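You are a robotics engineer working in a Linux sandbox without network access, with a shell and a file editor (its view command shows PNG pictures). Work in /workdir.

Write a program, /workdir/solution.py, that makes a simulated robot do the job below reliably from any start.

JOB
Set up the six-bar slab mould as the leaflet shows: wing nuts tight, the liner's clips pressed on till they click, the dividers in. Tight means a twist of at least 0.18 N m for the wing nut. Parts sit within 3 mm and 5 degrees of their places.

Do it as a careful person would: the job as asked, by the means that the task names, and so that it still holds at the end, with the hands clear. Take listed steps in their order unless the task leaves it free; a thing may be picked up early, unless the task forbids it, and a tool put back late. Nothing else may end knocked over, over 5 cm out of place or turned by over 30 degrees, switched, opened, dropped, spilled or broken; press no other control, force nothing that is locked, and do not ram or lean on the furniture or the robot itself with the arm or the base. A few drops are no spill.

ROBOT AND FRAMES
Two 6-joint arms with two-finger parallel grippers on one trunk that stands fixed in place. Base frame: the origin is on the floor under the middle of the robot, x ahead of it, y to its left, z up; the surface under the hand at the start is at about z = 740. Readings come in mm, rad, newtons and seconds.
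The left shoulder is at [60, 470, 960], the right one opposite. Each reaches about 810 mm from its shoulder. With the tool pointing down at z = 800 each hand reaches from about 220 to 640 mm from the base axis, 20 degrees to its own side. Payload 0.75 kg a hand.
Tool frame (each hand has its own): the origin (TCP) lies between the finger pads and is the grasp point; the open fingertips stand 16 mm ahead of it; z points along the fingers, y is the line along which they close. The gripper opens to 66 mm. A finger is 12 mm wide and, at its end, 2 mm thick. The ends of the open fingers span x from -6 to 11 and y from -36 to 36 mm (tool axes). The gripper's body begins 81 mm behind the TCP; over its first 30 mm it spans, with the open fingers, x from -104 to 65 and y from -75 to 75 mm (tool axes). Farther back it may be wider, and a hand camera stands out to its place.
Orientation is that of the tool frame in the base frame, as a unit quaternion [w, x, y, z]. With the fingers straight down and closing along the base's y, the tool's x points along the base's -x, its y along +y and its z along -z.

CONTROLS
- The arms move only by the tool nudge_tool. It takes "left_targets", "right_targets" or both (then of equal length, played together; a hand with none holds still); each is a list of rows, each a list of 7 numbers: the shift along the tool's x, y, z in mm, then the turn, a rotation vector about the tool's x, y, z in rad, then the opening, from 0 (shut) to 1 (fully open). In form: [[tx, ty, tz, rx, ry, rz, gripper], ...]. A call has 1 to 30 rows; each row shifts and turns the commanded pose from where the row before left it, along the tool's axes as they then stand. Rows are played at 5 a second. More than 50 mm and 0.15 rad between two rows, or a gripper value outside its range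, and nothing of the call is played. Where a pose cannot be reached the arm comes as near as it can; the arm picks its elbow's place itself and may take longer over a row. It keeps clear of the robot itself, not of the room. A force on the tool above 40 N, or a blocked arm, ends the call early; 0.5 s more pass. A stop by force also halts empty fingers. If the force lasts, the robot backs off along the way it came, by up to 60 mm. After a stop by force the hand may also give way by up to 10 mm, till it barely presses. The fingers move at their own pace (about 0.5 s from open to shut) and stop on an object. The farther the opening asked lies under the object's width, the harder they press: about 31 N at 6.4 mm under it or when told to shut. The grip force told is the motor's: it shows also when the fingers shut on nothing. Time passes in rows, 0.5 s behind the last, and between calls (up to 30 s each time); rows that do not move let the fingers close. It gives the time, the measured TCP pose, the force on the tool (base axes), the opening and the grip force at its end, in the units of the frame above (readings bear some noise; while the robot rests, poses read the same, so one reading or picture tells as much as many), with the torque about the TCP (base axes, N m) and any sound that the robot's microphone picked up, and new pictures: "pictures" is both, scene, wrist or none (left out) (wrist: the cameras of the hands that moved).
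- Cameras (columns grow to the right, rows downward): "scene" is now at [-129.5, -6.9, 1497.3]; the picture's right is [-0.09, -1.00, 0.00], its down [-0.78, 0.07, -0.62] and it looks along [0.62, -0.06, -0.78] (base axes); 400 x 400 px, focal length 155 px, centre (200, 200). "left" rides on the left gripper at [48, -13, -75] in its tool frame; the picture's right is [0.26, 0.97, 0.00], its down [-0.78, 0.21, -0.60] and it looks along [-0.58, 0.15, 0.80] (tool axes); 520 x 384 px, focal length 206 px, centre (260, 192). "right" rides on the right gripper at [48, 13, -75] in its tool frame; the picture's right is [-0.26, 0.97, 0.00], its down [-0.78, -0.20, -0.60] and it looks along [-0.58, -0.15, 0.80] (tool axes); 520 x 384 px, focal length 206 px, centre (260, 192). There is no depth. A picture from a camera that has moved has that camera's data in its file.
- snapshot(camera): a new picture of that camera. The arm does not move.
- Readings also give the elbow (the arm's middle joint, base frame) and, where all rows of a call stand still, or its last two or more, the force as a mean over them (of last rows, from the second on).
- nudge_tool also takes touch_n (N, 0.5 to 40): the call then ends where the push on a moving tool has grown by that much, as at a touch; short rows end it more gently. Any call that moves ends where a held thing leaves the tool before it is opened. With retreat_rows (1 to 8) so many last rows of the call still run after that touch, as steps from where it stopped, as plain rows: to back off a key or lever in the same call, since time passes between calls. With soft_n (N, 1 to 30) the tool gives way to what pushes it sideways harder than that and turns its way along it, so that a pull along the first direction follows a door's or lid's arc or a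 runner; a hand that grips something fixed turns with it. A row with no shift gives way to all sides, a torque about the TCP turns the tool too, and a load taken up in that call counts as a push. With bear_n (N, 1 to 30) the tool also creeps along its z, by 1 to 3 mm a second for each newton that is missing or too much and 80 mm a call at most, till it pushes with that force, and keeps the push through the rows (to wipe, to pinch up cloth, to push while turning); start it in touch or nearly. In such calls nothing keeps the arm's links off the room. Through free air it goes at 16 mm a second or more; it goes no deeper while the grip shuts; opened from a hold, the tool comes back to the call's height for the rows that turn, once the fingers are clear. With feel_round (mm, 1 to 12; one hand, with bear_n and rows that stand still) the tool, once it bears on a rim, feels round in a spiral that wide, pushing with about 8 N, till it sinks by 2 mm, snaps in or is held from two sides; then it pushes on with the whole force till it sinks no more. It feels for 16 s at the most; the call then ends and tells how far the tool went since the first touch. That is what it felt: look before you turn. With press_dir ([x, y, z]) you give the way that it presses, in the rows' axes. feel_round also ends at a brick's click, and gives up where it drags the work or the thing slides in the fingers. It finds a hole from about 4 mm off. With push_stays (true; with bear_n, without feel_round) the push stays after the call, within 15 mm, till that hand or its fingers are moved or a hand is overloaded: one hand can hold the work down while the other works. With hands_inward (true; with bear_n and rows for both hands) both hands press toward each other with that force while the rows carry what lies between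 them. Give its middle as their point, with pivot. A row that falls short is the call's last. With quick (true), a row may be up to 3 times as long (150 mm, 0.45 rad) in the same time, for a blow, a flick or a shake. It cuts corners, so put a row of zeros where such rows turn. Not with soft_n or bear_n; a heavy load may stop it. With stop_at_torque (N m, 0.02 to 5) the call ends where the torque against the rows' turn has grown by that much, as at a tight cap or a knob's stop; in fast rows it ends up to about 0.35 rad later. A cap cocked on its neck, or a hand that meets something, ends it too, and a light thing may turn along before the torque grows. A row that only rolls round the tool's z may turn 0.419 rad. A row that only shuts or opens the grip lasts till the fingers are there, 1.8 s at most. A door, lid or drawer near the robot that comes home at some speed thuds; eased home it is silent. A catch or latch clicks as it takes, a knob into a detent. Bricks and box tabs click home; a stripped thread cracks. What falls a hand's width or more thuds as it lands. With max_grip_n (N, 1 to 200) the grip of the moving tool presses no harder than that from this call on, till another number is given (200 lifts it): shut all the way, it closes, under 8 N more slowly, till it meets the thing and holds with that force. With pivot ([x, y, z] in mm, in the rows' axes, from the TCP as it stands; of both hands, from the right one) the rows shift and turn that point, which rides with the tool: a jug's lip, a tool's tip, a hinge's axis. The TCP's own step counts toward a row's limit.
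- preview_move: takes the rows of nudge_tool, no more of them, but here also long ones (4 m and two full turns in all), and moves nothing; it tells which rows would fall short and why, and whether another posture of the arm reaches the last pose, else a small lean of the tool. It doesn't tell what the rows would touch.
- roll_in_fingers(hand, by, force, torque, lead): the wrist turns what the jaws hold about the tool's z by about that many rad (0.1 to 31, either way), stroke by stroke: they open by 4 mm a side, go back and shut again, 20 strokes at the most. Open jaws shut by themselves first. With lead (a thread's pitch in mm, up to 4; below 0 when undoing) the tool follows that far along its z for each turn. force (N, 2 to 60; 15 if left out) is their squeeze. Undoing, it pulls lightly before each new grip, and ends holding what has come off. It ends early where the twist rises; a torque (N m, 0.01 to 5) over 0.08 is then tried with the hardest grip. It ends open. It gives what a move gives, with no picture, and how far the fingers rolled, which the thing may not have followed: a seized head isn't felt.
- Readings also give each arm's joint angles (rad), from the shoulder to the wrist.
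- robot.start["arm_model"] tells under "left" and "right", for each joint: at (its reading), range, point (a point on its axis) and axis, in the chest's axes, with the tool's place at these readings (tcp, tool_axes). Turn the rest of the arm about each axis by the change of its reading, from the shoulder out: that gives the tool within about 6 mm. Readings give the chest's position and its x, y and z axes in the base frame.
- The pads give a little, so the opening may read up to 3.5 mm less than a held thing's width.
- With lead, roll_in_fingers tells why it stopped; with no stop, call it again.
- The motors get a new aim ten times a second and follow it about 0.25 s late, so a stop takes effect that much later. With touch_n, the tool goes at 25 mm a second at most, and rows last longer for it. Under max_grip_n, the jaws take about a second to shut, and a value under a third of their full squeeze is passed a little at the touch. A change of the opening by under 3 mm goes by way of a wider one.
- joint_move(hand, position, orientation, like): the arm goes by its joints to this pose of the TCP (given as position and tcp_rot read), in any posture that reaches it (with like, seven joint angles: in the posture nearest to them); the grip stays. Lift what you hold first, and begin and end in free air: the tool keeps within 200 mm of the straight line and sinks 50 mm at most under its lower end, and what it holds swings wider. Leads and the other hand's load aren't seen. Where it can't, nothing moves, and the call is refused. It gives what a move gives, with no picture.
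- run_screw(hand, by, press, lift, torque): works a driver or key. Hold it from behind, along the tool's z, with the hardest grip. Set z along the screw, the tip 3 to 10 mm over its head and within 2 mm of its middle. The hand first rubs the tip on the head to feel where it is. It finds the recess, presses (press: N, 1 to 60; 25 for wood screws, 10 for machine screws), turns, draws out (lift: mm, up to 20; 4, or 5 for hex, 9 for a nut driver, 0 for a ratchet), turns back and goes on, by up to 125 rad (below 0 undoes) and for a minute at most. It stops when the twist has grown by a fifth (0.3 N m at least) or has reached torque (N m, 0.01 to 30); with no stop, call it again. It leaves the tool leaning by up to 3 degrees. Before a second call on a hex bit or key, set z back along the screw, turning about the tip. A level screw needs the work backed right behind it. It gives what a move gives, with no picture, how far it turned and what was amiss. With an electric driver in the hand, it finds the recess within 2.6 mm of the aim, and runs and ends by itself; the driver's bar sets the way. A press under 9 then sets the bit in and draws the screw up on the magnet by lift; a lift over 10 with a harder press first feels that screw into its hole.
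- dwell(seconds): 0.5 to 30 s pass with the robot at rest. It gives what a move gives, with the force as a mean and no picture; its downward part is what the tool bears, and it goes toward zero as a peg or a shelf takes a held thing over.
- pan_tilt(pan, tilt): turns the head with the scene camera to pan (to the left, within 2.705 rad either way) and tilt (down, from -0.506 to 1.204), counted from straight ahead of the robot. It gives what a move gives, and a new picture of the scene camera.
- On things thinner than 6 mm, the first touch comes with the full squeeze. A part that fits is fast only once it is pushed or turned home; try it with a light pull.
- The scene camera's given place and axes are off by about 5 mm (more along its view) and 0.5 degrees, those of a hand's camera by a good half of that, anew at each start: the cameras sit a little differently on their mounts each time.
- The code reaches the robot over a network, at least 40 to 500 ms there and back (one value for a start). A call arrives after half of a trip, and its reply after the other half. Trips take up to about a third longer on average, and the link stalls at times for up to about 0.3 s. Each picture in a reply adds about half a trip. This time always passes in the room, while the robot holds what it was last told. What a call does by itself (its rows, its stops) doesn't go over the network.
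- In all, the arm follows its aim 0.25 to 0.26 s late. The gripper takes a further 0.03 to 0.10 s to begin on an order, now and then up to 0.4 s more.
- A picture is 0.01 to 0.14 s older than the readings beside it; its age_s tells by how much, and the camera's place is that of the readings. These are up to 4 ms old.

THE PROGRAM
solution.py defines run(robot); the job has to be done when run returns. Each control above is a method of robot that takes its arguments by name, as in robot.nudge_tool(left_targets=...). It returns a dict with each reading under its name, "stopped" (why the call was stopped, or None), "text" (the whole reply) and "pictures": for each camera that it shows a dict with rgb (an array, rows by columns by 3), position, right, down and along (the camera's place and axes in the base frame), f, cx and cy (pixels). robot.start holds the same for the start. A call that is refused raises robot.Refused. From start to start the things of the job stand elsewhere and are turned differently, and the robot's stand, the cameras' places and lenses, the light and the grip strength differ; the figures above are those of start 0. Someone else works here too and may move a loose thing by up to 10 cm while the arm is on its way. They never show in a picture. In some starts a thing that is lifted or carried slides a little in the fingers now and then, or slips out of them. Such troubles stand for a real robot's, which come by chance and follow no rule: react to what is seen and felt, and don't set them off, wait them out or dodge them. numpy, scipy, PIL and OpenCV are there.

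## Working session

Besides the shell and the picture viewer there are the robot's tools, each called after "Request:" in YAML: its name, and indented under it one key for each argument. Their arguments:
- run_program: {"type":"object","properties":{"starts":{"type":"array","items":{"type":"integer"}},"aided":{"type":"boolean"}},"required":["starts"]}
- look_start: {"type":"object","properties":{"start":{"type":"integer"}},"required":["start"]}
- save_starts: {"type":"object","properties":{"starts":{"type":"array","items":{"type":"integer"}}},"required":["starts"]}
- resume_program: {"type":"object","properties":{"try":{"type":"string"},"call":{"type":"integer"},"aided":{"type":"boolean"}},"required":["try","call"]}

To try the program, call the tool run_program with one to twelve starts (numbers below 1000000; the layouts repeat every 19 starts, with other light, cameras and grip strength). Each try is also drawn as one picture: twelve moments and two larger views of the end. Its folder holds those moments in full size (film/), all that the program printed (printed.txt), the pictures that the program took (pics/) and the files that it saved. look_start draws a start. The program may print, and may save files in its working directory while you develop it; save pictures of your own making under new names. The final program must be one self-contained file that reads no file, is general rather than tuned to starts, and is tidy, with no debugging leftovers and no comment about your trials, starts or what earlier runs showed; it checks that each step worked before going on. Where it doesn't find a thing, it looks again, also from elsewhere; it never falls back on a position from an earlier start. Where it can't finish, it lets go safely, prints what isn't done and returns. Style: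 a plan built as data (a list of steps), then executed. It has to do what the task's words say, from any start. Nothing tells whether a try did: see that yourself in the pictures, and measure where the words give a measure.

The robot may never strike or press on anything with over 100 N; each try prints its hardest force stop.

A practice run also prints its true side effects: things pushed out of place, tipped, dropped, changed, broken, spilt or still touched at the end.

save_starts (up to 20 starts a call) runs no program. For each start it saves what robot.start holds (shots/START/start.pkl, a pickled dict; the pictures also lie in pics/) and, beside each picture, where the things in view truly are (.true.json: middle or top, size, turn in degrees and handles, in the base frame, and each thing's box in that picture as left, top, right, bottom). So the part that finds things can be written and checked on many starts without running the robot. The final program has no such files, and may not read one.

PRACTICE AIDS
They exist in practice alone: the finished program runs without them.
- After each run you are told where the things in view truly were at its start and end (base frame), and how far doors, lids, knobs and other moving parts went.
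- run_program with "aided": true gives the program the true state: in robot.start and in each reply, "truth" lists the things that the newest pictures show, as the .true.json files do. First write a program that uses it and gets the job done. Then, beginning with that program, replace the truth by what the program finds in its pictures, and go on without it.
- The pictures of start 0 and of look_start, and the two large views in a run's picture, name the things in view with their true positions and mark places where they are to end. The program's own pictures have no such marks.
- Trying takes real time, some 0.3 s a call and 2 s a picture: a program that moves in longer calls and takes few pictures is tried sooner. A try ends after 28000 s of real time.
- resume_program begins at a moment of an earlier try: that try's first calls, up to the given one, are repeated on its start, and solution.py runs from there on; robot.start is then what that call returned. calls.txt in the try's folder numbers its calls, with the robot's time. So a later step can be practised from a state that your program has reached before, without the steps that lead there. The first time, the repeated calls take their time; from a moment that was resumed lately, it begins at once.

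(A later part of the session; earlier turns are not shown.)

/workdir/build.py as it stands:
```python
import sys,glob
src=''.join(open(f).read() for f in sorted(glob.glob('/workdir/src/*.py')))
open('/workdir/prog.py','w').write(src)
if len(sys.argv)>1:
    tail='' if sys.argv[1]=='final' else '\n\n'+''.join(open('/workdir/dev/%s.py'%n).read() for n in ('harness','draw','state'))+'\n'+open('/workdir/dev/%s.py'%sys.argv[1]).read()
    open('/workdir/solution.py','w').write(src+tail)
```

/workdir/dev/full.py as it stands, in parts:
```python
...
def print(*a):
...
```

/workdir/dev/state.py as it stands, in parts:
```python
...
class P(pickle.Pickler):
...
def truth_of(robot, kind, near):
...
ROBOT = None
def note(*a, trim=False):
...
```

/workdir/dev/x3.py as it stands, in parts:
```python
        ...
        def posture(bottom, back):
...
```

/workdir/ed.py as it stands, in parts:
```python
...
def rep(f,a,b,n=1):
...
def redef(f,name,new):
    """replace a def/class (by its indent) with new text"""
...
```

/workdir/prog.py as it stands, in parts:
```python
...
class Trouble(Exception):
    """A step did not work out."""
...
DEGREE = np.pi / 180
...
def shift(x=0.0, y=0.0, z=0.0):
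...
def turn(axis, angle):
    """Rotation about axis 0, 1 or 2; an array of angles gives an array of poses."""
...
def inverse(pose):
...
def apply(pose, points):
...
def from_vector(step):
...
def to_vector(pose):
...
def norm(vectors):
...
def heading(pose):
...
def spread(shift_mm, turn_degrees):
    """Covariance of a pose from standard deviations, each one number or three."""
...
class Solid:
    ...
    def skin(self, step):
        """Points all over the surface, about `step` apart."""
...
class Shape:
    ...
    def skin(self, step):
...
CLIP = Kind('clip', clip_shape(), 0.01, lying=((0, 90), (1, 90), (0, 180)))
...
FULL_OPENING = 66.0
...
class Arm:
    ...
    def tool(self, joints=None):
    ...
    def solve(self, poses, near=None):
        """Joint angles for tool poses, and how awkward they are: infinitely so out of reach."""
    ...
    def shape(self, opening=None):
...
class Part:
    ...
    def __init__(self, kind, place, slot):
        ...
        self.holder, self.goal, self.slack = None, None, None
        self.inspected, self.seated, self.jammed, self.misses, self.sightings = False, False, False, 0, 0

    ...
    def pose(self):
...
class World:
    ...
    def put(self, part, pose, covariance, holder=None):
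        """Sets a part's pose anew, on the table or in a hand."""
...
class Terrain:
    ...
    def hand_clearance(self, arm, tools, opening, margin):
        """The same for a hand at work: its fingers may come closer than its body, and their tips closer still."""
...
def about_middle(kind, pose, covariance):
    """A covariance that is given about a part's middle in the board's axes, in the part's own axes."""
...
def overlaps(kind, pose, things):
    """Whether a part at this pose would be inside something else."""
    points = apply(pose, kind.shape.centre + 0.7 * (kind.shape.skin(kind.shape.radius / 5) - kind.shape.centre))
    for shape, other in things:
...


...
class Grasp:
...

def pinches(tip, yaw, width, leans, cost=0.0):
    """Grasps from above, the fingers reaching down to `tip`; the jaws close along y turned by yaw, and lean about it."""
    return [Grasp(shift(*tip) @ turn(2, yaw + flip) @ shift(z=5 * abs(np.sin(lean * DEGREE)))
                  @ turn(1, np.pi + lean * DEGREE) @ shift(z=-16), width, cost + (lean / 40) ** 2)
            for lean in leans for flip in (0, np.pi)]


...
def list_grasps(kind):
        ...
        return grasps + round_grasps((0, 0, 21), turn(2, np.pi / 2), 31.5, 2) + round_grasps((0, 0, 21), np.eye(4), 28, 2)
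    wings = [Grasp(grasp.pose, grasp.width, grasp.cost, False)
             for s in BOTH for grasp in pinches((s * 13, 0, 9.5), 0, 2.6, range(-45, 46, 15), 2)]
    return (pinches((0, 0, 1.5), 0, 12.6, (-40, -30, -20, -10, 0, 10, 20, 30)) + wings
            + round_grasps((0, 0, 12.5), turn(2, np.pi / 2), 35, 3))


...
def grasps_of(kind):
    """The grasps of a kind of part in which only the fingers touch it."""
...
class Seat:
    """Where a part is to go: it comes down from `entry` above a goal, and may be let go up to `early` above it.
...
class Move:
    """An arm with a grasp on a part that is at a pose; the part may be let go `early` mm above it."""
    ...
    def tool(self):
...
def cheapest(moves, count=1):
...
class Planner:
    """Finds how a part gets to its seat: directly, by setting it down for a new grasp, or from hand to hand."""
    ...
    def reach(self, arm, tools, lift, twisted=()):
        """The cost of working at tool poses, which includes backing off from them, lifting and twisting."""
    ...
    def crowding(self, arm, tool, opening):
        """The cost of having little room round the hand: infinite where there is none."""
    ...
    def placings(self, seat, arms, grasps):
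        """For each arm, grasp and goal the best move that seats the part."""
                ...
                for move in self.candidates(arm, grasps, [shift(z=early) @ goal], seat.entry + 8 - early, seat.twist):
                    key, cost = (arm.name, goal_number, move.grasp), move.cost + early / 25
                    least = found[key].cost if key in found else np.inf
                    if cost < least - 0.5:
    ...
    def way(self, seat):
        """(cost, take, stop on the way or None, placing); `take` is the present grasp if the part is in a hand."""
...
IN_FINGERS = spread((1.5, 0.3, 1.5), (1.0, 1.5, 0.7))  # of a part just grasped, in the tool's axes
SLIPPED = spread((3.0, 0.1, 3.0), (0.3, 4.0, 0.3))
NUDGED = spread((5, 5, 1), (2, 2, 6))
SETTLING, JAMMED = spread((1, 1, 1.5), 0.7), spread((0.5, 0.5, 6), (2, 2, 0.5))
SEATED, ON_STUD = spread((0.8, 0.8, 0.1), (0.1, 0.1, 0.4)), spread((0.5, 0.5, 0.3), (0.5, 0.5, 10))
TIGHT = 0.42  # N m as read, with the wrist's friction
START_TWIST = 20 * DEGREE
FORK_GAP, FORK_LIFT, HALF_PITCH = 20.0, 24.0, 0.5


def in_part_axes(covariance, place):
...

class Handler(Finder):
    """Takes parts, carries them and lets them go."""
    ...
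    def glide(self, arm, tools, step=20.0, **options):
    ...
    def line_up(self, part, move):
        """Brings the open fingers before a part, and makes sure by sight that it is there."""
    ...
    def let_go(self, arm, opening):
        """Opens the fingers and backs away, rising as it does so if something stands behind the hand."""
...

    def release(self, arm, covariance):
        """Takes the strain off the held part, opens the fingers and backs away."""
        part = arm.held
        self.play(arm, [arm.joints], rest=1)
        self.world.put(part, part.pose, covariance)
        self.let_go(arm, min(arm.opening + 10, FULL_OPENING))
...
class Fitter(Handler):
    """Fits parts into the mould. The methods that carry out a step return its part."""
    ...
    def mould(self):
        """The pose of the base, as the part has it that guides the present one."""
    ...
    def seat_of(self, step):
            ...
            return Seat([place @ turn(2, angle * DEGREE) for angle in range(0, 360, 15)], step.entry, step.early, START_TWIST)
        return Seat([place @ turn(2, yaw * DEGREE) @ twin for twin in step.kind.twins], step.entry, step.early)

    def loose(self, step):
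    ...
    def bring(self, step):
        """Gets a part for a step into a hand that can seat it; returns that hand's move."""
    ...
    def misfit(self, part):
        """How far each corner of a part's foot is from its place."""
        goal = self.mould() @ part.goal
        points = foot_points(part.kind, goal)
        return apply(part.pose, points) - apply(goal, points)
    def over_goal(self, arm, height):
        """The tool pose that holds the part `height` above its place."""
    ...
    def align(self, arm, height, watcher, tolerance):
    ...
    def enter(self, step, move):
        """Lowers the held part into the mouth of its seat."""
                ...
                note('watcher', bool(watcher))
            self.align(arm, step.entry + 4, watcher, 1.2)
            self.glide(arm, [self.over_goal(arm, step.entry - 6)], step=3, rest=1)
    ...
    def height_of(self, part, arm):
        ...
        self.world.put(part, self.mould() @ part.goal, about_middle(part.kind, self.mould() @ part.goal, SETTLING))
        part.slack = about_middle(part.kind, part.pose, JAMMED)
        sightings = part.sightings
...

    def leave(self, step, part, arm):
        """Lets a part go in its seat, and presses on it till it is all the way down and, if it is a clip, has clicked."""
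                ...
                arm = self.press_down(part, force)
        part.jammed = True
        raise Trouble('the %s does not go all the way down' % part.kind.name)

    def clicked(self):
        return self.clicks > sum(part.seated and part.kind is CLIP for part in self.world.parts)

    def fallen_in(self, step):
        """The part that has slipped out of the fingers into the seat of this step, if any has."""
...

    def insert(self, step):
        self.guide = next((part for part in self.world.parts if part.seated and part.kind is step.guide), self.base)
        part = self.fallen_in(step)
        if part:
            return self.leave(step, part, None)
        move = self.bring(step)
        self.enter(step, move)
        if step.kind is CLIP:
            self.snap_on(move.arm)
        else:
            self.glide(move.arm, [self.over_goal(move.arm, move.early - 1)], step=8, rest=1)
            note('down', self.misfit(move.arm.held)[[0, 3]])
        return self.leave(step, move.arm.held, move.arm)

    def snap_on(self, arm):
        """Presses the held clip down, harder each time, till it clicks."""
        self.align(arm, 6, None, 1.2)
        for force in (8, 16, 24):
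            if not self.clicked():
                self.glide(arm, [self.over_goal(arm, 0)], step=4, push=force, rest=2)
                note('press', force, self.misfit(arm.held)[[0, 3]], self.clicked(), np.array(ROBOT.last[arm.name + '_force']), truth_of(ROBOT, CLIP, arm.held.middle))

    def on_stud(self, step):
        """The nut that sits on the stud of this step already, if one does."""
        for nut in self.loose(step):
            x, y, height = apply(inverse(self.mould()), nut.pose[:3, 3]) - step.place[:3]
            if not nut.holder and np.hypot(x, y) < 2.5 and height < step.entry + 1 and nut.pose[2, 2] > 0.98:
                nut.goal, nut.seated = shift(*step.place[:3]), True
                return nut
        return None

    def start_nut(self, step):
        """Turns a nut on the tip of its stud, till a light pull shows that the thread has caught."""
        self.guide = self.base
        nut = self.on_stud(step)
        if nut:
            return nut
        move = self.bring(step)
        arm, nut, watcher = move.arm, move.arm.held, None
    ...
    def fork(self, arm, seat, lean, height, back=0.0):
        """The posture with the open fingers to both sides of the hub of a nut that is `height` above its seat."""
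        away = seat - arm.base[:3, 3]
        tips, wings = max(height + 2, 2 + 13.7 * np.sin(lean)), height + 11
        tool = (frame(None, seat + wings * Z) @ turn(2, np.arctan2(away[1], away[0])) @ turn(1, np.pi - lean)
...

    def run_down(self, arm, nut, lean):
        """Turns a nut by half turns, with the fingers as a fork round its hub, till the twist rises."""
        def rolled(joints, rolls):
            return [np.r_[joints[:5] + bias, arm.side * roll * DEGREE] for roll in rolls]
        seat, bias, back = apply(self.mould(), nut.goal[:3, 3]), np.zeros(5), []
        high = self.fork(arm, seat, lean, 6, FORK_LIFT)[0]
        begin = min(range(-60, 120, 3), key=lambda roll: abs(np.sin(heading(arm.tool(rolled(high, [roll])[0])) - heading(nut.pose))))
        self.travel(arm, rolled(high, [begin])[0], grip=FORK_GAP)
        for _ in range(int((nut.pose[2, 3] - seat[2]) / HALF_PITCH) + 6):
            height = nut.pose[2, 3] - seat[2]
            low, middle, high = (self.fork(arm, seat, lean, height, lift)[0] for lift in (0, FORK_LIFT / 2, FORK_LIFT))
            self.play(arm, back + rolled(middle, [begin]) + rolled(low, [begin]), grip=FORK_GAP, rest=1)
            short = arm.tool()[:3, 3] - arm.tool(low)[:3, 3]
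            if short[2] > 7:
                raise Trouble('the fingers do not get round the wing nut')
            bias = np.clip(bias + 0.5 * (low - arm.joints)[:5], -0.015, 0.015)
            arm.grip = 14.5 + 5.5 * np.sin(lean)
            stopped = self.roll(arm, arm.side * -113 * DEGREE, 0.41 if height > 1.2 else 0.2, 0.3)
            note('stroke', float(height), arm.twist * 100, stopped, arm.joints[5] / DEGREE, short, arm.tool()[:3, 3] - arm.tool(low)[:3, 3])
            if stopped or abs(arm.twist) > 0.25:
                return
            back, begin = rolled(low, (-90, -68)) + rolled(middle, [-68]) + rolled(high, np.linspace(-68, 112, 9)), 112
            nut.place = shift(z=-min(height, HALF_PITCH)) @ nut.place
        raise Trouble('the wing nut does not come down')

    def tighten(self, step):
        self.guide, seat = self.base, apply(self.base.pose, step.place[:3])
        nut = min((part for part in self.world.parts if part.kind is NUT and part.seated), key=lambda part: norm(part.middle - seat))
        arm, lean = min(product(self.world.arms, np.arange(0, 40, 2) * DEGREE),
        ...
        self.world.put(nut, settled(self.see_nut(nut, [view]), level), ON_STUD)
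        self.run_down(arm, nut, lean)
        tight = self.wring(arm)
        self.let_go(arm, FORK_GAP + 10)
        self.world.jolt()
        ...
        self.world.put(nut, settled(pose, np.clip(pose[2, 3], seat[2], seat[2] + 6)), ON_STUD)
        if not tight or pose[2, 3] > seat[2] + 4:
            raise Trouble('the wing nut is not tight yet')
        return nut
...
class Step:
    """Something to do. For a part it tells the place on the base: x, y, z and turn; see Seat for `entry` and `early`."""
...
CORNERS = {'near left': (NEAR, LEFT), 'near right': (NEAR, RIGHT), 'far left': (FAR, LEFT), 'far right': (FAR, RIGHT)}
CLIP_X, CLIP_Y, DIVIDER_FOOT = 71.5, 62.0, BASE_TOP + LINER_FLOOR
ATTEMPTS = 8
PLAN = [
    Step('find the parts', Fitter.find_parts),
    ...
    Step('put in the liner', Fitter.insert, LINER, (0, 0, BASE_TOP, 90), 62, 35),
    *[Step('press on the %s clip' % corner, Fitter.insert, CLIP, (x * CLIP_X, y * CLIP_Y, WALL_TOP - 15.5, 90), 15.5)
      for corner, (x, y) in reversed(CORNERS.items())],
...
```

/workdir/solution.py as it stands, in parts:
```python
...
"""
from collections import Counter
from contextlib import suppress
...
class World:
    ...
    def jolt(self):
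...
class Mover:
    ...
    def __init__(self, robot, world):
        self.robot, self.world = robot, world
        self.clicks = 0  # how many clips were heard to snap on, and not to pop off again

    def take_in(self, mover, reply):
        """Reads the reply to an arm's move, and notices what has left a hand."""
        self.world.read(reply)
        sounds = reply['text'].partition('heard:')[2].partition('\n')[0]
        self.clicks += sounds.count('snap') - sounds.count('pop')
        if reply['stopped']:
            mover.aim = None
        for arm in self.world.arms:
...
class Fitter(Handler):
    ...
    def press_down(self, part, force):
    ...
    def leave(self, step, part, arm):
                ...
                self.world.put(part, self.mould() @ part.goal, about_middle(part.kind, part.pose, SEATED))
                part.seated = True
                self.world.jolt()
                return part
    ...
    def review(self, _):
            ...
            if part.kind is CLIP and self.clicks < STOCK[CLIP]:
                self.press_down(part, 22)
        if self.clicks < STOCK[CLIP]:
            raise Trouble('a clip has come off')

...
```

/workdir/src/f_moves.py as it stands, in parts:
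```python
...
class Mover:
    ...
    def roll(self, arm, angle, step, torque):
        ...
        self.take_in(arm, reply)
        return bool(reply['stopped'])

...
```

```bash
cd /workdir; export OMP_NUM_THREADS=1; cat > y1.py <<'E'
from u10 import *
import prog
w=load('runs/041_start20/state_630.pkl'); f=Fitter.__new__(Fitter); f.world=w; f.base=f.guide=w.parts[0]; f.shunned=[]
for a in w.arms: print(a.name, np.degrees(a.offsets).round(1), a.base[:3,3].round())
print(f.mould()[:3,3])
st=[s for s in PLAN if 'far left clip' in s.name][0]; seat=f.seat_of(st)
p=[p for p in w.parts if p.kind is CLIP and not p.seated][0]; P=Planner(w,p); arm=w.arms[0]
for lean in (-50,-54,-58,-62,-66,-70,-74,-78,-82):
    for g in pinches((0,0,20.5),np.pi/2,31.5,(lean,-lean)):
        for goal in seat.goals[:1]:
            T=goal@g.pose
            if T[0,2]>0:
                wr=(inverse(arm.base)@T); wr=wr[:3,3]-200*wr[:3,2]
                q,c=arm.solve(T); print(lean,'cam up' if T[2,0]>0 else 'cam down',norm(wr).round(),np.degrees(q).round(),c.round(1),P.reach(arm,T[None],23.5).round(1),P.crowding(arm,T,39.5),[P.terrain.hand_clearance(arm,T,39.5,m).round(1) for m in (0,1,2)])
E
python3 y1.py
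```

```text
left [-0.7 -0.   0.2  3.4 -0.5 -1.4] [-475.  503.  211.]
right [ 0.1  0.3 -0.  -1.2  0.6  1.4] [-471. -440.  211.]
[40.89 -0.5   0.  ]
-50 cam down 611.0 [ 47.  78.  11. -44.  59.  59.] inf [inf] 0.0 [np.float64(4.4), np.float64(4.4), np.float64(4.4)]
-50 cam up 611.0 [  47.   78.   11.  -44.   59. -121.] inf [inf] inf [np.float64(-8.5), np.float64(-11.6), np.float64(-19.2)]
-54 cam down 605.0 [ 48.  75.  18. -50.  55.  66.] inf [inf] 0.0 [np.float64(4.3), np.float64(4.3), np.float64(4.3)]
-54 cam up 605.0 [  48.   75.   18.  -50.   55. -114.] inf [inf] inf [np.float64(-18.1), np.float64(-21.2), np.float64(-28.8)]
-58 cam down 599.0 [ 49.  72.  28. -59.  50.  75.] inf [inf] 4.0 [np.float64(4.3), np.float64(4.3), np.float64(-1.2)]
-58 cam up 599.0 [  49.   72.   28.  -59.   50. -105.] inf [inf] inf [np.float64(-27.7), np.float64(-31.3), np.float64(-38.3)]
-62 cam down 595.0 [ 49.  70.  33. -68.  47.  84.] inf [inf] inf [np.float64(4.2), np.float64(-0.3), np.float64(-9.7)]
-62 cam up 595.0 [ 49.  70.  33. -68.  47. -96.] inf [inf] inf [np.float64(-37.0), np.float64(-40.6), np.float64(-47.6)]
-66 cam down 591.0 [ 50.  70.  37. -76.  46.  92.] inf [inf] inf [np.float64(-4.0), np.float64(-9.1), np.float64(-18.2)]
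-66 cam up 591.0 [ 50.  70.  37. -76.  46. -88.] inf [inf] inf [np.float64(-46.1), np.float64(-49.7), np.float64(-56.7)]
-70 cam down 588.0 [ 50.  70.  39. -84.  47.  99.] inf [inf] inf [np.float64(-13.1), np.float64(-16.1), np.float64(-24.8)]
-70 cam up 588.0 [ 50.  70.  39. -84.  47. -81.] inf [inf] inf [np.float64(-53.9), np.float64(-58.6), np.float64(-65.6)]
-74 cam down 587.0 [ 50.  71.  40. -91.  47. 105.] inf [inf] inf [np.float64(-20.6), np.float64(-25.0), np.float64(-33.4)]
-74 cam up 587.0 [ 50.  71.  40. -91.  47. -75.] inf [inf] inf [np.float64(-61.4), np.float64(-67.2), np.float64(-74.2)]
-78 cam down 586.0 [ 51.  72.  41. -97.  49. 111.] inf [inf] inf [np.float64(-29.8), np.float64(-32.8), np.float64(-41.9)]
-78 cam up 586.0 [ 51.  72.  41. -97.  49. -69.] inf [inf] inf [np.float64(-68.8), np.float64(-75.4), np.float64(-82.4)]
-82 cam down 587.0 [  51.   74.   40. -103.   51.  116.] inf [inf] inf [np.float64(-38.1), np.float64(-41.8), np.float64(-49.5)]
-82 cam up 587.0 [  51.   74.   40. -103.   51.  -64.] inf [inf] inf [np.float64(-76.8), np.float64(-83.3), np.float64(-90.3)]
```

```bash
cd /workdir; awk '/\[465 1108s cpu/,/\[502 1214s cpu/' runs/041_start34/log.txt | sed 's/np.float64//g; s/array//g; s/\(\.[0-9]\)[0-9]\{5,\}/\1/g' | cut -c1-170; python3 - <<'E'
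import pickle
d=pickle.load(open('/workdir/shots/1/start.pkl','rb'))
m=d['arm_model']['left']
print([j['range'] for j in m['joints']] if 'joints' in m else m)
E
```

```text
STEP press on the far right clip [465 1108s cpu 122]
  [470 1119s] took clip [ 1. -1.] left w 31.5 30.8 True lean 46.0 [ 1.8 0.4 -2.6]
      play 471 left 3 e [ -0.  21. -40.   7.  10. -20.] w 30.8
  [471 1121s] approach left early 0.0 lean 44.9 cost 0.4
  [474 1127s] align [-0.8 -0.9 -0. ] [0.8 1. 0.2] 0
  [476 1130s] depth [[-2.4 -1.6 4.6] [-2.9 -1.6 4.1]] 1
  [479 1137s] align [-2.4 -3.5 -0.7] [2.6 3.6 1. ] 4
  [480 1140s] press 8 [[-2.7 -3.3 1.4] [-2.8 -3.3 1.5]] False [-4.7 3. 2.6] (([113., -65.,  75.]), -90.0, 1)
  [481 1142s] press 16 [[-2.5 -3.9 1.2] [-2.5 -3.9 1.4]] False [-2.8 -0.1 10.1] (([113., -65.,  75.]), -90.0, 2)
  [482 1144s] press 24 [[-2.3 -4. 0.4] [-2.4 -4. 0.6]] False [-0.5 -2.9 14.9] (([113., -66.,  75.]), -90.0, 1)
  [488 1155s] jump left clip 35.4 118 69.3 114 [ 0.45 0.58 5.42 0.01 0.04 -0.01]
  [488 1155s] left at [[ 0.8 -0.2 5.8] [ 0.5 -0.2 4.6]] 0 (([111., -69.,  75.]), -92.0, 0)
  [496 1173s] left at [[-0.1 -0.1 0. ] [-0.1 -0.1 0. ]] 3 (([111., -73.,  75.]), -91.0, 0)
TROUBLE press on the far right clip: the clip is not in its place
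STEP press on the far right clip [502 1214s cpu 223]
{'at': [0.35273, 0.23859, 0.0, 1.46224, 0.0, 1.46398, 0.34959], 'range': [[-3.05433, 3.05433], [-1.81514, 1.22173], [0.0, 0.0], [0.03491, 3.10669], [-3.05433, 3.05433], [-1.8326, 2.19911], [-3.05433, 3.05433]], 'point': [[60.0, 470.0, -48.0], [60.0, 470.0, 0.0], [60.0, 470.0, 0.0], [180.8, 425.5, 277.4], [366.9, 357.0, 251.5], [460.0, 322.8, 238.5], [457.7, 323.6, 133.8]], 'axis': [[0.0, 0.0, -1.0], [0.3454, 0.9384, 0.0], [0.0, 0.0, 0.0], [0.3454, 0.9384, 0.0], [-0.9305, 0.3425, 0.1296], [0.3454, 0.9385, -0.0001], [0.0217, -0.0079, 0.9997]], 'slides': [False, False, False, False, False, False, False], 'tcp': [455.7, 324.3, 38.8], 'tool_axes': [[-0.9998, 0.0021, 0.021], [0.0023, 1.0, 0.0079], [-0.0209, 0.0079, -0.9997]]}
```

```bash
cd /workdir; cat ed.py; grep -c . /dev/null; for d in runs/03[1-9]* runs/04*; do echo "$d $(grep -c '^STEP' $d/log.txt) $(grep -c ' took ' $d/log.txt): $(grep -h 'slipped\|turned in the' $d/log.txt | sed 's/TROUBLE//; s/.*: the//' | tr '\n' ';')"; done 2>/dev/null | cut -c1-220
```

```text
import re
def rep(f,a,b,n=1):
    p='/workdir/'+f if '/' in f else [g for g in __import__('glob').glob('/workdir/src/'+f+'*.py')][0]
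    s=open(p).read(); assert s.count(a)>=1,('missing',a[:80]); assert n!=1 or s.count(a)==1,('many',a[:80]); open(p,'w').write(s.replace(a,b))
def redef(f,name,new):
    """replace a def/class (by its indent) with new text"""
    p='/workdir/'+f if '/' in f else [g for g in __import__('glob').glob('/workdir/src/'+f+'*.py')][0]
    L=open(p).read().split('\n'); I=[i for i,l in enumerate(L) if re.match(r'\s*(def|class) '+name+r'\b',l)]; assert len(I)==1,(name,I)
    i=I[0]; ind=len(L[i])-len(L[i].lstrip()); j=i+1
    while j<len(L) and (not L[j].strip() or len(L[j])-len(L[j].lstrip())>ind): j+=1
    while not L[j-1].strip(): j-=1
    if not new.strip():
        while j<len(L) and not L[j].strip(): j+=1
    L[i:j]=new.strip('\n').split('\n') if new.strip() else []; open(p,'w').write('\n'.join(L))
def add(f,new):
    p='/workdir/'+f if '/' in f else [g for g in __import__('glob').glob('/workdir/src/'+f+'*.py')][0]
    open(p,'a').write(new)
0
runs/031_start14 3 0: 
runs/031_start2 5 0: 
runs/032_start2 6 0:  the liner slipped out of the fingers;    raise Trouble('the %s slipped out of the fingers' % part.kind.name); liner slipped out of the fingers;
runs/032_start7 1 0: 
runs/033_start15 0 0: 
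runs/033_start2 0 0: 
runs/034_start15 3 1: 
runs/034_start2 3 1: 
runs/035_start15 20 6: 
runs/035_start2 10 3:  long wall slipped out of the fingers;
runs/036_start15 10 7: 
runs/036_start9 21 10: 
runs/037_start15  : 
runs/038_start15 4 1:  long wall slipped out of the fingers;
runs/038_start9 32 26:  wing nut slipped out of the fingers;
runs/039_start18 0 14:  the wing nut slipped out of the fingers; the wing nut slipped out of the fingers; the wing nut slipped out of the fingers; the wing nut slipped out of the fingers; the wing nut slipped out of the 
runs/039_start9 0 23:  the wing nut slipped out of the fingers; the wing nut slipped out of the fingers;
runs/040_start10 0 12:  the wing nut slipped out of the fingers; the wing nut slipped out of the fingers;
runs/040_start18 0 7: 
runs/041_start20 53 26:  end wall slipped out of the fingers; liner slipped out of the fingers;
runs/041_start34 37 20: 
```

```bash
cd /workdir; cp -r src src_041; cat > e3.py <<'E'
from ed import *
# --- tightening
rep('i_','TIGHT = 0.42','TIGHT = 0.45')
rep('i_',"max(height + 2, 2 + 13.7 * np.sin(lean))","max(height + 5, 3.5 + 12.7 * np.sin(lean))")
redef('i_','wring','''
    def wring(self, arm, posture):
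        """Rolls the wrist on in small steps while the twist is high; tells whether it has become that of a tight nut."""
        start = arm.side * arm.joints[5] / DEGREE
        for step in range(1, 9):
            with suppress(Trouble):  # the wings prise at the fingers, which can pass for a grip being lost
                self.play(arm, rolled(arm, posture, [start - 6 * step]), rest=2)
            note('wring', arm.twist * 100, arm.joints[5] / DEGREE)
            if abs(arm.twist) > TIGHT or step > 2 and abs(arm.twist) < 0.2:
                break
        return abs(arm.twist) > TIGHT

    def stroke(self, arm, posture, step):
        """Rolls the wrist to the end of a stroke, unless the nut becomes tight on the way; tells whether it did."""
        for _ in range(5):
            if arm.aim is None:
                with suppress(Trouble):
                    self.sync(arm, np.r_[posture[:5], arm.joints[5]])
                continue
            met = self.roll(arm, arm.side * STROKE_END * DEGREE, step, 0.3)
            note('roll', arm.twist * 100, met, arm.joints[5] / DEGREE, arm.tool()[:3, 3] - arm.tool(posture)[:3, 3])
            if (met or abs(arm.twist) > 0.25) and self.wring(arm, posture):
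                return True
            if arm.side * arm.joints[5] < (STROKE_END + 15) * DEGREE:
                return False
        raise Trouble('the wing nut does not turn freely')
''')
redef('i_','run_down','''
    def run_down(self, arm, nut, lean):
        """Turns a nut by half turns, with the fingers as a fork round its hub, till it is tight."""
        seat, bias, back = apply(self.mould(), nut.goal[:3, 3]), np.zeros(6), []
        high = self.fork(arm, seat, lean, 6, FORK_LIFT)[0]
        begin = min(range(-60, 120, 3), key=lambda roll: abs(np.sin(heading(arm.tool(rolled(arm, high, [roll])[0])) - heading(nut.pose))))
        self.travel(arm, rolled(arm, high, [begin])[0], grip=FORK_GAP)
        for _ in range(int((nut.pose[2, 3] - seat[2]) / HALF_PITCH) + 7):
            height = nut.pose[2, 3] - seat[2]
            low, middle, high = (self.fork(arm, seat, lean, height, lift)[0] + bias for lift in (0, FORK_LIFT / 2, FORK_LIFT))
            down = rolled(arm, low, [begin])
            self.play(arm, back + rolled(arm, middle, [begin]) + down + [None, None] + down, grip=FORK_GAP)
            note('stroke', float(height), arm.tool()[:3, 3] - arm.tool(low - bias)[:3, 3], bias * 1000)
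            if arm.tool()[2, 3] > arm.tool(low)[2, 3] + 7:
                raise Trouble('the fingers do not get round the wing nut')
            arm.grip = 14.5 + 5.5 * np.sin(lean)
            tight = self.stroke(arm, low, 0.41 if height > 1.2 else 0.2)
            if norm(arm.tool()[:2, 3] - arm.tool(low - bias)[:2, 3]) > 7:
                raise Trouble('the fingers have strayed from the wing nut')
            if tight:
                return
            free = arm.side * arm.joints[5] / DEGREE + FORK_PLAY
            back = rolled(arm, low, (free - FORK_PLAY / 2, free)) + rolled(arm, middle, [free]) + rolled(
                arm, high, np.linspace(free, free + 180, 9))
            begin, bias = free + 180, np.clip(0.6 * bias + 0.4 * (low - arm.joints), -0.015, 0.015) * (np.arange(6) < 5)
            nut.place = shift(z=-min(height, HALF_PITCH)) @ nut.place
        raise Trouble('the wing nut does not come down')
''')
rep('i_',"""        self.run_down(arm, nut, lean)
        tight = self.wring(arm)
""","""        self.run_down(arm, nut, lean)
""")
rep('i_',"""        if not tight or pose[2, 3] > seat[2] + 4:
            raise Trouble('the wing nut is not tight yet')""","""        if pose[2, 3] > seat[2] + 3:
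            raise Trouble('the wing nut is not down yet')""")
rep('i_',"FORK_GAP, FORK_LIFT, HALF_PITCH = 20.0, 24.0, 0.5","FORK_GAP, FORK_LIFT, HALF_PITCH = 20.0, 21.0, 0.5\nFORK_PLAY, STROKE_END = 45.0, -113.0  # degrees of the wrist's roll")
rep('i_','''class Handler(Finder):''','''def rolled(arm, posture, rolls):
    """The posture with the wrist at each of these rolls, in degrees; a falling roll does a nut up."""
    return [np.r_[posture[:5], arm.side * roll * DEGREE] for roll in rolls]


class Handler(Finder):''')
rep('f_',"        return bool(reply['stopped'])","        return 'torque' in (reply['stopped'] or '')")
# --- hub pinch
rep('h_','''def pinches(tip, yaw, width, leans, cost=0.0):''','''def pinches(tip, yaw, width, leans, cost=0.0, **options):''')
rep('h_',"width, cost + (lean / 40) ** 2)\n","width, cost + (lean / 40) ** 2, **options)\n")
rep('h_','''    wings = [Grasp(grasp.pose, grasp.width, grasp.cost, False)
             for s in BOTH for grasp in pinches((s * 13, 0, 9.5), 0, 2.6, range(-45, 46, 15), 2)]
    return (pinches((0, 0, 1.5), 0, 12.6, (-40, -30, -20, -10, 0, 10, 20, 30)) + wings''','''    wings = [grasp for s in BOTH for grasp in pinches((s * 13, 0, 9.5), 0, 2.6, range(-45, 46, 15), 2, firm=False)]
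    return (pinches((0, 0, 1.5), 0, 12.6, (-40, -30, -20, -10, 0, 10, 20, 30), push=2.0) + wings''')
# --- clips
rep('j_','71.5, 62.0','71.5, 61.0')
rep('h_',"move.cost + early / 25\n","move.cost + early / 25 + 600 * (1 - abs(goal[2, 2]))\n")
rep('i_','''        return Seat([place @ turn(2, yaw * DEGREE) @ twin for twin in step.kind.twins], step.entry, step.early)''',
'''        skews = CLIP_SKEWS if step.kind is CLIP else [np.eye(4)]
        return Seat([place @ skew @ turn(2, yaw * DEGREE) @ twin for skew in skews for twin in step.kind.twins], step.entry, step.early)''')
rep('i_',"START_TWIST = 20 * DEGREE\n","""START_TWIST = 20 * DEGREE
CLIP_SKEWS = [shift(z=17) @ turn(2, yaw * DEGREE) @ turn(0, tilt * DEGREE) @ shift(z=-17)  # they lengthen the arm's reach
              for yaw, tilt in ((0, 0), (3, 3), (-3, -3), (4.5, 6), (-4.5, -6), (5.5, 10), (-5.5, -10))]
""")
redef('i_','take','''
    def close_on(self, part, move):
        """Shuts the fingers on a part that stands somewhere or is held by the other hand."""
        arm, grasp = move.arm, move.grasp
        self.line_up(part, move)
        part.inspected = bool(part.holder)
        self.glide(arm, [part.pose @ grasp.pose], step=8, push=grasp.push, rest=1)
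        miss = to_vector(inverse(arm.tool()) @ part.pose @ grasp.pose)
        if abs(miss[2]) > 6:
            raise Trouble('the fingers do not get round the %s' % part.kind.name)
        self.play(arm, [None], grip=0, rest=2)
        note('took', part.kind.name, np.degrees([np.arccos(part.pose[2, 2]), np.arcsin(part.pose[2, 0])]).round(), arm.name, 'w', grasp.width, arm.opening, grasp.firm, 'lean', np.degrees(np.arccos(-arm.tool()[2, 2])), miss[:3])
        grasp = min(filter(None, (grasp, grasp.other)), key=lambda grasp: abs(grasp.width - 0.9 - arm.opening))
        if not max(grasp.width - 3.7, grasp.width / 3) < arm.opening < grasp.width + 2:
            self.let_go(arm, move.grasp.opening)
            raise Trouble('the fingers missed the %s' % part.kind.name)
        place = from_vector(miss * (1, 0, 1, 0, 1, 0)) @ inverse(grasp.pose)
        self.world.put(part, arm.tool() @ place, in_part_axes(IN_FINGERS, place), arm)
        arm.grasp, part.inspected, part.slack = grasp, True, in_part_axes(2 * SLIPPED, place)

    def take(self, part, move):
        """Grasps a part and lifts it, or has the other hand let it go."""
        arm, giver = move.arm, part.holder
        self.shunned.append(move.grasp)
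        self.close_on(part, move)
        part.refusals = 0
        if giver:
            self.let_go(giver, min(giver.opening + 20, FULL_OPENING))
            self.look(arm)
        else:
            self.glide(arm, [shift(z=rise) @ arm.tool() for rise in (6, 40)], look=True)
        self.shunned.pop()
        if part.misses:
            note('held not seen', part.kind.name)
''')
rep('e_',"self.inspected, self.seated, self.jammed, self.misses, self.sightings = False, False, False, 0, 0",
 "self.inspected, self.seated, self.refusals, self.misses, self.sightings = False, False, 0, 0, 0")
rep('e_',"""`goal` its pose on the base, and `slack` the covariance of a jump that it may make at any time.\"\"\"""",
"""`goal` its pose on the base, `slack` the covariance of a jump that it may make at any time,
    and `refusals` how often it has not gone home where it sits.\"\"\"""")
rep('i_',"part.jammed = True","part.refusals += 1")
rep('i_','''        self.play(arm, [arm.joints], rest=1)
        self.world.put(part, part.pose, covariance)''','''        self.play(arm, [arm.joints], push=6 * (part.kind is CLIP and self.clicked()), rest=1)
        self.world.put(part, part.pose, covariance)''')
rep('i_','''    def clicked(self):
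        return self.clicks > sum(part.seated and part.kind is CLIP for part in self.world.parts)

''','')
rep('i_','''    def release(self, arm, covariance):''','''    def clicked(self):
        return self.clicks > sum(part.seated and part.kind is CLIP for part in self.world.parts)

    def release(self, arm, covariance):''')
redef('i_','fallen_in','''
    def in_seat(self, step):
        """The part that is in the seat of this step without being home, if there is one and pressing may yet help."""
        leeway, patience = ((5, 25), 2) if step.kind is CLIP else (5, 1)
        for part, goal in product(self.loose(step), self.seat_of(step).goals[:len(step.kind.twins)]):
            misfit = apply(part.pose, part.kind.shape.points) - apply(goal, part.kind.shape.points)
            if not part.holder and part.refusals < patience and (np.abs(misfit[:, :2]) < leeway).all() and (
                    misfit[:, 2].min() < step.entry - 6):
                part.goal = inverse(self.mould()) @ goal
                return part
        return None
''')
redef('i_','insert','''
    def insert(self, step):
        self.guide = next((part for part in self.world.parts if part.seated and part.kind is step.guide), self.base)
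        part = self.in_seat(step)
        if part:
            return self.leave(part, None)
        move = self.bring(step)
        self.enter(step, move)
        self.glide(move.arm, [self.over_goal(move.arm, move.early - 1)], step=8, rest=1)
        note('down', self.misfit(move.arm.held)[[0, 3]])
        return self.leave(move.arm.held, move.arm)

    def clip_on(self, step):
        self.guide, seat = self.base, self.seat_of(step)
        clip = self.in_seat(step)
        if clip and self.clicked():
            return self.leave(clip, None)
        if clip:
            move = self.take_hold(clip, seat)
        else:
            move = self.bring(step)
            clip = move.arm.held
            self.enter(step, move)
        self.snap_on(move.arm)
        clip.goal = min((inverse(self.mould()) @ goal for goal in seat.goals[:2]), key=lambda goal: np.abs(goal - clip.goal).sum())
        return self.leave(clip, move.arm)

    def take_hold(self, clip, seat):
        """Grasps a clip that is on the wall already."""
        moves = Planner(self.world, clip, self.shunned).placings(seat, self.world.arms, grasps_of(CLIP))
        moves = cheapest([move for move in moves if move.pose[1, 0] * clip.pose[1, 0] > 0])
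        if not moves:
            clip.refusals += 1
            raise Trouble('no hand can take hold of the clip')
        grasp = Grasp(inverse(self.mould() @ clip.goal) @ moves[0].tool, moves[0].grasp.width, 0)
        self.close_on(clip, Move(moves[0].arm, grasp, clip.pose, 0))
        return moves[0]
''')
redef('i_','snap_on','''
    def snap_on(self, arm):
        """Presses the held clip down; till it clicks it is slid to and fro along the wall, and pressed again."""
        def offset():
            return (arm.held.middle - apply(self.mould() @ arm.held.goal, CLIP.shape.centre))[1]
        for force in (9, 16):
            if not self.clicked():
                self.glide(arm, [self.over_goal(arm, 0)], step=4, push=force, rest=2)
                note('press', force, offset(), self.misfit(arm.held)[[0, 3]], self.clicked(), truth_of(ROBOT, CLIP, arm.held.middle))
        for target in -np.sign(offset()) * np.array([3, -3, 5.5, -5.5, 0]):
            side, lead = np.sign(target - offset()), 2.5
            while not self.clicked() and side * (target - offset()) > 0.7 and lead < 14:
                before = offset()
                self.glide(arm, [shift(y=before + side * lead) @ self.over_goal(arm, 0)], rest=1)
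                self.play(arm, [arm.joints], push=14, rest=2)
                lead += 2 * (side * (offset() - before) < 1)
                note('slide', float(target), lead, offset(), self.clicked(), truth_of(ROBOT, CLIP, arm.held.middle))
''')
rep('i_',"def leave(self, step, part, arm):","def leave(self, part, arm):")
rep('i_',"part.slack = about_middle(part.kind, part.pose, JAMMED)","part.slack = about_middle(part.kind, part.pose, SLID if part.kind is CLIP else JAMMED)")
rep('i_',"SETTLING, JAMMED = spread((1, 1, 1.5), 0.7), spread((0.5, 0.5, 6), (2, 2, 0.5))","SETTLING, JAMMED, SLID = spread((1, 1, 1.5), 0.7), spread((0.5, 0.5, 6), (2, 2, 0.5)), spread((0.5, 4, 3), 2)")
rep('i_',"""        goal = self.mould() @ part.goal
        points = foot""","""        goal = self.mould() @ part.goal
        points = foot""")
rep('i_',"self.align(arm, step.entry + 4, watcher, 1.2)","self.align(arm, step.entry + 4, watcher, 1.0 if step.kind is CLIP else 1.2)")
rep('j_',"Step('press on the %s clip' % corner, Fitter.insert,","Step('press on the %s clip' % corner, Fitter.clip_on,")
rep('g_',"    points = apply(pose, kind.shape.centre + 0.7 * (kind.shape.skin(kind.shape.radius / 5) - kind.shape.centre))",
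"""    points = apply(pose, np.vstack([0.7 * solid.skin(kind.shape.radius / 5) + 0.3 * solid.points.mean(0) for solid in kind.shape.solids]))""")
E
python3 e3.py; python3 build.py full; export OMP_NUM_THREADS=1; cat > y2.py <<'E'
from u10 import *
w=load('runs/041_start20/state_630.pkl'); f=Fitter.__new__(Fitter); f.world=w; f.base=f.guide=w.parts[0]; f.shunned=[]
st=[s for s in PLAN if 'far left clip' in s.name][0]; seat=f.seat_of(st)
p=[p for p in w.parts if p.kind is CLIP and not p.seated][0]; P=Planner(w,p); t=time.time()
for m in cheapest(P.placings(seat,w.arms,P.grasps),5): print(desc(m), np.degrees(np.arccos(m.pose[2,2])).round(), np.degrees(m.arm.solve(m.tool)[0]).round())
print(time.time()-t); way=P.way(seat); print(way[0],[m and desc(m) for m in way[1:]],time.time()-t)
E
python3 y2.py; python3 u7.py "(0,7,2)" 0 | grep 'clip\|==\|NO'
```

```text
l w31 x+0 ln56 az-4 cam-0.8 c5.4 e0 3.0 [ 47.  67.  36. -57.  43.  76.]
l w31 x+0 ln56 az-4 cam-0.8 c5.4 e0 3.0 [ 47.  67.  36. -57.  43.  76.]
l w31 x+0 ln52 az-5 cam-0.8 c6.3 e0 3.0 [ 47.  69.  30. -48.  47.  67.]
l w31 x+0 ln52 az-5 cam-0.8 c6.3 e0 3.0 [ 47.  69.  30. -48.  47.  67.]
l w31 x+0 ln56 az-8 cam-0.8 c6.7 e0 6.0 [ 47.  64.  42. -58.  38.  80.]
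0.07502579689025879
9.6533757373833 ['l w31 x+0 ln1 az-20 cam-0.0 c0.1 e0', 'l w31 x+0 ln14 az-120 cam+0.3 c0.0 e0', 'l w31 x+0 ln56 az-4 cam-0.8 c5.4 e0'] 0.5059094429016113
== layout 0 (482, -80)
   odd liner clip 19 19.0
   odd liner clip 17 18.0
  on the far right clip  1.4 [-136. -132.   14.] r w31 x+0 ln14 az-128 cam+0.3 c0.1 e0 | None | r w31 x+0 ln14 az0 cam+0.3 c1.3 e0 4/4 4.8s
  on the far left clip  4.7 [-170.  152.    9.] r w31 x+0 ln48 az92 cam-0.7 c2.0 e0 | None | r w31 x+0 ln46 az5 cam-0.7 c2.7 e0 3/3 1.2s
  on the near right clip  0.3 [-143. -195.    9.] r w31 x+0 ln2 az-10 cam-0.0 c0.2 e0 | None | r w31 x+0 ln14 az0 cam+0.3 c0.2 e0 2/2 1.0s
  on the near left clip  1.3 [-147.  337.   14.] l w31 x+0 ln29 az102 cam+0.5 c0.6 e0 | None | l w31 x+0 ln29 az0 cam+0.5 c0.7 e0 1/1 0.4s
== layout 7 (532, 20)
   odd liner clip 17 17.0
  on the far right clip  6.0 [-178.   89.    5.] r w31 x+0 ln52 az100 cam-0.8 c2.2 e0 | None | r w31 x+0 ln52 az5 cam-0.8 c3.8 e0 4/4 1.5s
  on the far left clip  4.2 [-94. 120.  14.] l w31 x+0 ln52 az-93 cam-0.8 c2.1 e0 | None | l w31 x+0 ln52 az0 cam-0.8 c2.1 e0 3/3 1.3s
  on the near right clip  1.0 [-166. -138.    8.] r w31 x+0 ln2 az36 cam+0.0 c0.1 e0 | None | r w31 x+0 ln15 az0 cam-0.3 c0.9 e0 2/2 0.9s
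  on the near left clip  4.4 [-177. -252.    5.] r w31 x+0 ln0 az97 cam-0.0 c0.0 e0 | [-128.  -35.    0.] t0 r w31 x+0 ln0 az-90 cam-0.0 c0.0 e0 | l w31 x+0 ln14 az0 cam+0.3 c0.2 e0 1/1 0.7s
== layout 2 (482, 20)
  on the far right clip  3.3 [ 114. -197.   14.] r w31 x+0 ln38 az54 cam-0.6 c1.2 e0 | None | r w31 x+0 ln38 az6 cam-0.6 c2.1 e0 4/4 1.5s
  on the far left clip  1.7 [-130.  347.   14.] l w31 x+0 ln29 az-122 cam+0.5 c0.6 e0 | None | l w31 x+0 ln29 az0 cam+0.5 c1.1 e0 3/3 1.4s
  on the near right clip  0.3 [-179. -153.    5.] r w31 x+0 ln14 az-152 cam+0.3 c0.1 e0 | None | r w31 x+0 ln14 az0 cam+0.3 c0.2 e0 2/2 1.0s
  on the near left clip  4.1 [-187. -241.    5.] r w28 x+0 ln45 az-95 cam-0.7 c2.1 e0 | None | r w28 x+0 ln45 az89 cam-0.7 c2.0 e0 1/1 0.4s
```

```bash
cd /workdir; cat > e3.py <<'E'
from ed import *
rep('h_',"600 * (1 - abs(goal[2, 2]))","40 * norm(goal[:2, 2])")
rep('i_','''    def clicked(self):
        return self.clicks > sum(part.seated and part.kind is CLIP for part in self.world.parts)

''','')
rep('i_','self.clicked()','self.clicked',n=0)
rep('i_','''                part.seated = True
                self.world.jolt()''','''                part.seated, self.clicked = True, False
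                self.world.jolt()''')
rep('i_','''                self.press_down(part, 22)
''','''                self.press_down(part, 22)
                self.clicked = False
''')
rep('f_','''        self.clicks = 0  # how many clips were heard to snap on, and not to pop off again
''','''        self.clicks = 0  # how many clips were heard to snap on, and not to pop off again
        self.clicked = False  # whether the present clip is among them
''')
rep('f_','''        sounds = reply['text'].partition('heard:')[2].partition('\\n')[0]
        self.clicks += sounds.count('snap') - sounds.count('pop')
''','''        for sound in re.findall('snap|pop', reply['text'].partition('heard:')[2].partition('\\n')[0]):
            self.clicked = sound == 'snap'
            self.clicks += 1 if self.clicked else -1
''')
rep('a_','from collections import Counter','import re\nfrom collections import Counter')
E
python3 e3.py; cat >> dev/full.py <<'E'
for _s in PLAN:
    if os.path.exists('/workdir/offclip') and _s.kind is CLIP and 'near' in _s.name: _s.place = (_s.place[0], _s.place[1] + 3.5, *_s.place[2:])
E
touch offclip; python3 build.py full; python3 -m pyflakes solution.py 2>/dev/null | head
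```

```text
(no output)
```

Request:
run_program:
  starts: [22,37]
  aided: true

```text
start 22: the program ran to its end; ended at 2510 s after 916 calls; force stops 0; side effects: none; picture: runs/042_start22/film.png
truly, at the start (base frame, mm): long wall middle [532.0, 165.0, 780.0], turned 0.0 degrees; end wall middle [602.0, 280.0, 780.0], turned 0.0 degrees; long wall middle [653.0, 446.0, 754.0], turned -171.0 degrees; end wall middle [602.0, 340.0, 780.0], turned 0.0 degrees; small liner middle [618.0, -415.0, 780.0], turned 96.0 degrees; long divider middle [497.0, -330.0, 780.0], turned -90.0 degrees; short divider middle [452.0, -330.0, 780.0], turned -90.0 degrees; short divider middle [407.0, -330.0, 780.0], turned -90.0 degrees; wing nut middle [457.0, 315.0, 758.0], turned -119.0 degrees; wing nut middle [569.0, 308.0, 758.0], turned 6.0 degrees; wing nut middle [408.0, 347.0, 758.0], turned -41.0 degrees; wing nut middle [397.0, 95.0, 758.0], turned -157.0 degrees; liner clip middle [480.0, 222.0, 763.0], turned -135.0 degrees; liner clip middle [358.0, 41.0, 754.0], turned -174.0 degrees; liner clip middle [417.0, -107.0, 763.0], turned -41.0 degrees; liner clip middle [364.0, -246.0, 759.0], turned 64.0 degrees
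truly, at the end (base frame, mm): long wall middle [655.0, -37.0, 794.0], turned -90.0 degrees; end wall middle [611.0, 274.0, 780.0], turned 0.0 degrees; long wall middle [506.0, -36.0, 794.0], turned -90.0 degrees; end wall middle [581.0, 65.0, 794.0], turned 180.0 degrees; small liner middle [581.0, -37.0, 794.0], turned 90.0 degrees; long divider middle [581.0, -38.0, 795.0], turned -90.0 degrees; short divider middle [581.0, -68.0, 795.0], turned 180.0 degrees; short divider middle [582.0, -8.0, 795.0], turned 0.0 degrees; wing nut middle [630.0, 93.0, 770.0], turned 138.0 degrees; wing nut middle [506.0, -165.0, 835.0], turned -5.0 degrees; wing nut middle [646.0, 68.0, 832.0], turned -9.0 degrees; liner clip middle [653.0, 25.0, 824.0], turned -89.0 degrees; liner clip middle [652.0, -99.0, 824.0], turned 88.0 degrees; liner clip middle [510.0, 25.0, 824.0], turned -90.0 degrees; liner clip middle [509.0, -99.0, 824.0], turned -89.0 degrees
gave up put in the right end wall
gave up start the far left wing nut
gave up start the near left wing nut
gave up tighten the near left wing nut
gave up tighten the far left wing nut
gave up start the far right wing nut
The mould is set up. t=2510 troubles=28

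start 37: the program ran to its end; ended at 2235 s after 1024 calls; force stops 2, the hardest at 40 N; side effects: none; picture: runs/042_start37/film.png
truly, at the start (base frame, mm): long wall middle [482.0, 215.0, 780.0], turned 0.0 degrees; end wall middle [552.0, 330.0, 780.0], turned 0.0 degrees; long wall middle [482.0, 270.0, 780.0], turned 0.0 degrees; end wall middle [552.0, 390.0, 780.0], turned 0.0 degrees; small liner middle [590.0, -320.0, 780.0], turned 178.0 degrees; long divider middle [447.0, -280.0, 780.0], turned -90.0 degrees; short divider middle [402.0, -280.0, 780.0], turned -90.0 degrees; short divider middle [357.0, -280.0, 780.0], turned -90.0 degrees; wing nut middle [498.0, 459.0, 746.0], turned -150.0 degrees; wing nut middle [529.0, 548.0, 749.0], turned 137.0 degrees; liner clip middle [358.0, 45.0, 763.0], turned -55.0 degrees; liner clip middle [303.0, 223.0, 754.0], turned -101.0 degrees; liner clip middle [571.0, -154.0, 763.0], turned -88.0 degrees; liner clip middle [601.0, -201.0, 763.0], turned 84.0 degrees; slab mould board middle [482.0, 20.0, 755.0], turned -90.0 degrees; mould base middle [522.0, 20.0, 791.0], turned -90.0 degrees
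truly, at the end (base frame, mm): long wall middle [447.0, 22.0, 794.0], turned -90.0 degrees; end wall middle [522.0, 124.0, 794.0], turned 0.0 degrees; long wall middle [596.0, 22.0, 794.0], turned -90.0 degrees; end wall middle [522.0, -80.0, 794.0], turned 180.0 degrees; small liner middle [522.0, 22.0, 794.0], turned -90.0 degrees; long divider middle [374.0, -110.0, 777.0], turned 121.0 degrees; short divider middle [523.0, -9.0, 795.0], turned 0.0 degrees; short divider middle [522.0, 53.0, 795.0], turned -180.0 degrees; wing nut middle [596.0, -106.0, 835.0], turned 158.0 degrees; wing nut middle [448.0, 149.0, 835.0], turned 64.0 degrees; wing nut middle [596.0, 150.0, 835.0], turned -31.0 degrees; wing nut middle [448.0, -107.0, 835.0], turned -1.0 degrees; liner clip middle [594.0, -39.0, 824.0], turned -91.0 degrees; liner clip middle [593.0, 85.0, 824.0], turned 90.0 degrees; liner clip middle [450.0, 84.0, 824.0], turned -90.0 degrees; liner clip middle [451.0, -40.0, 824.0], turned 91.0 degrees
gave up put in the long divider
The mould is set up. t=2235 troubles=18
```

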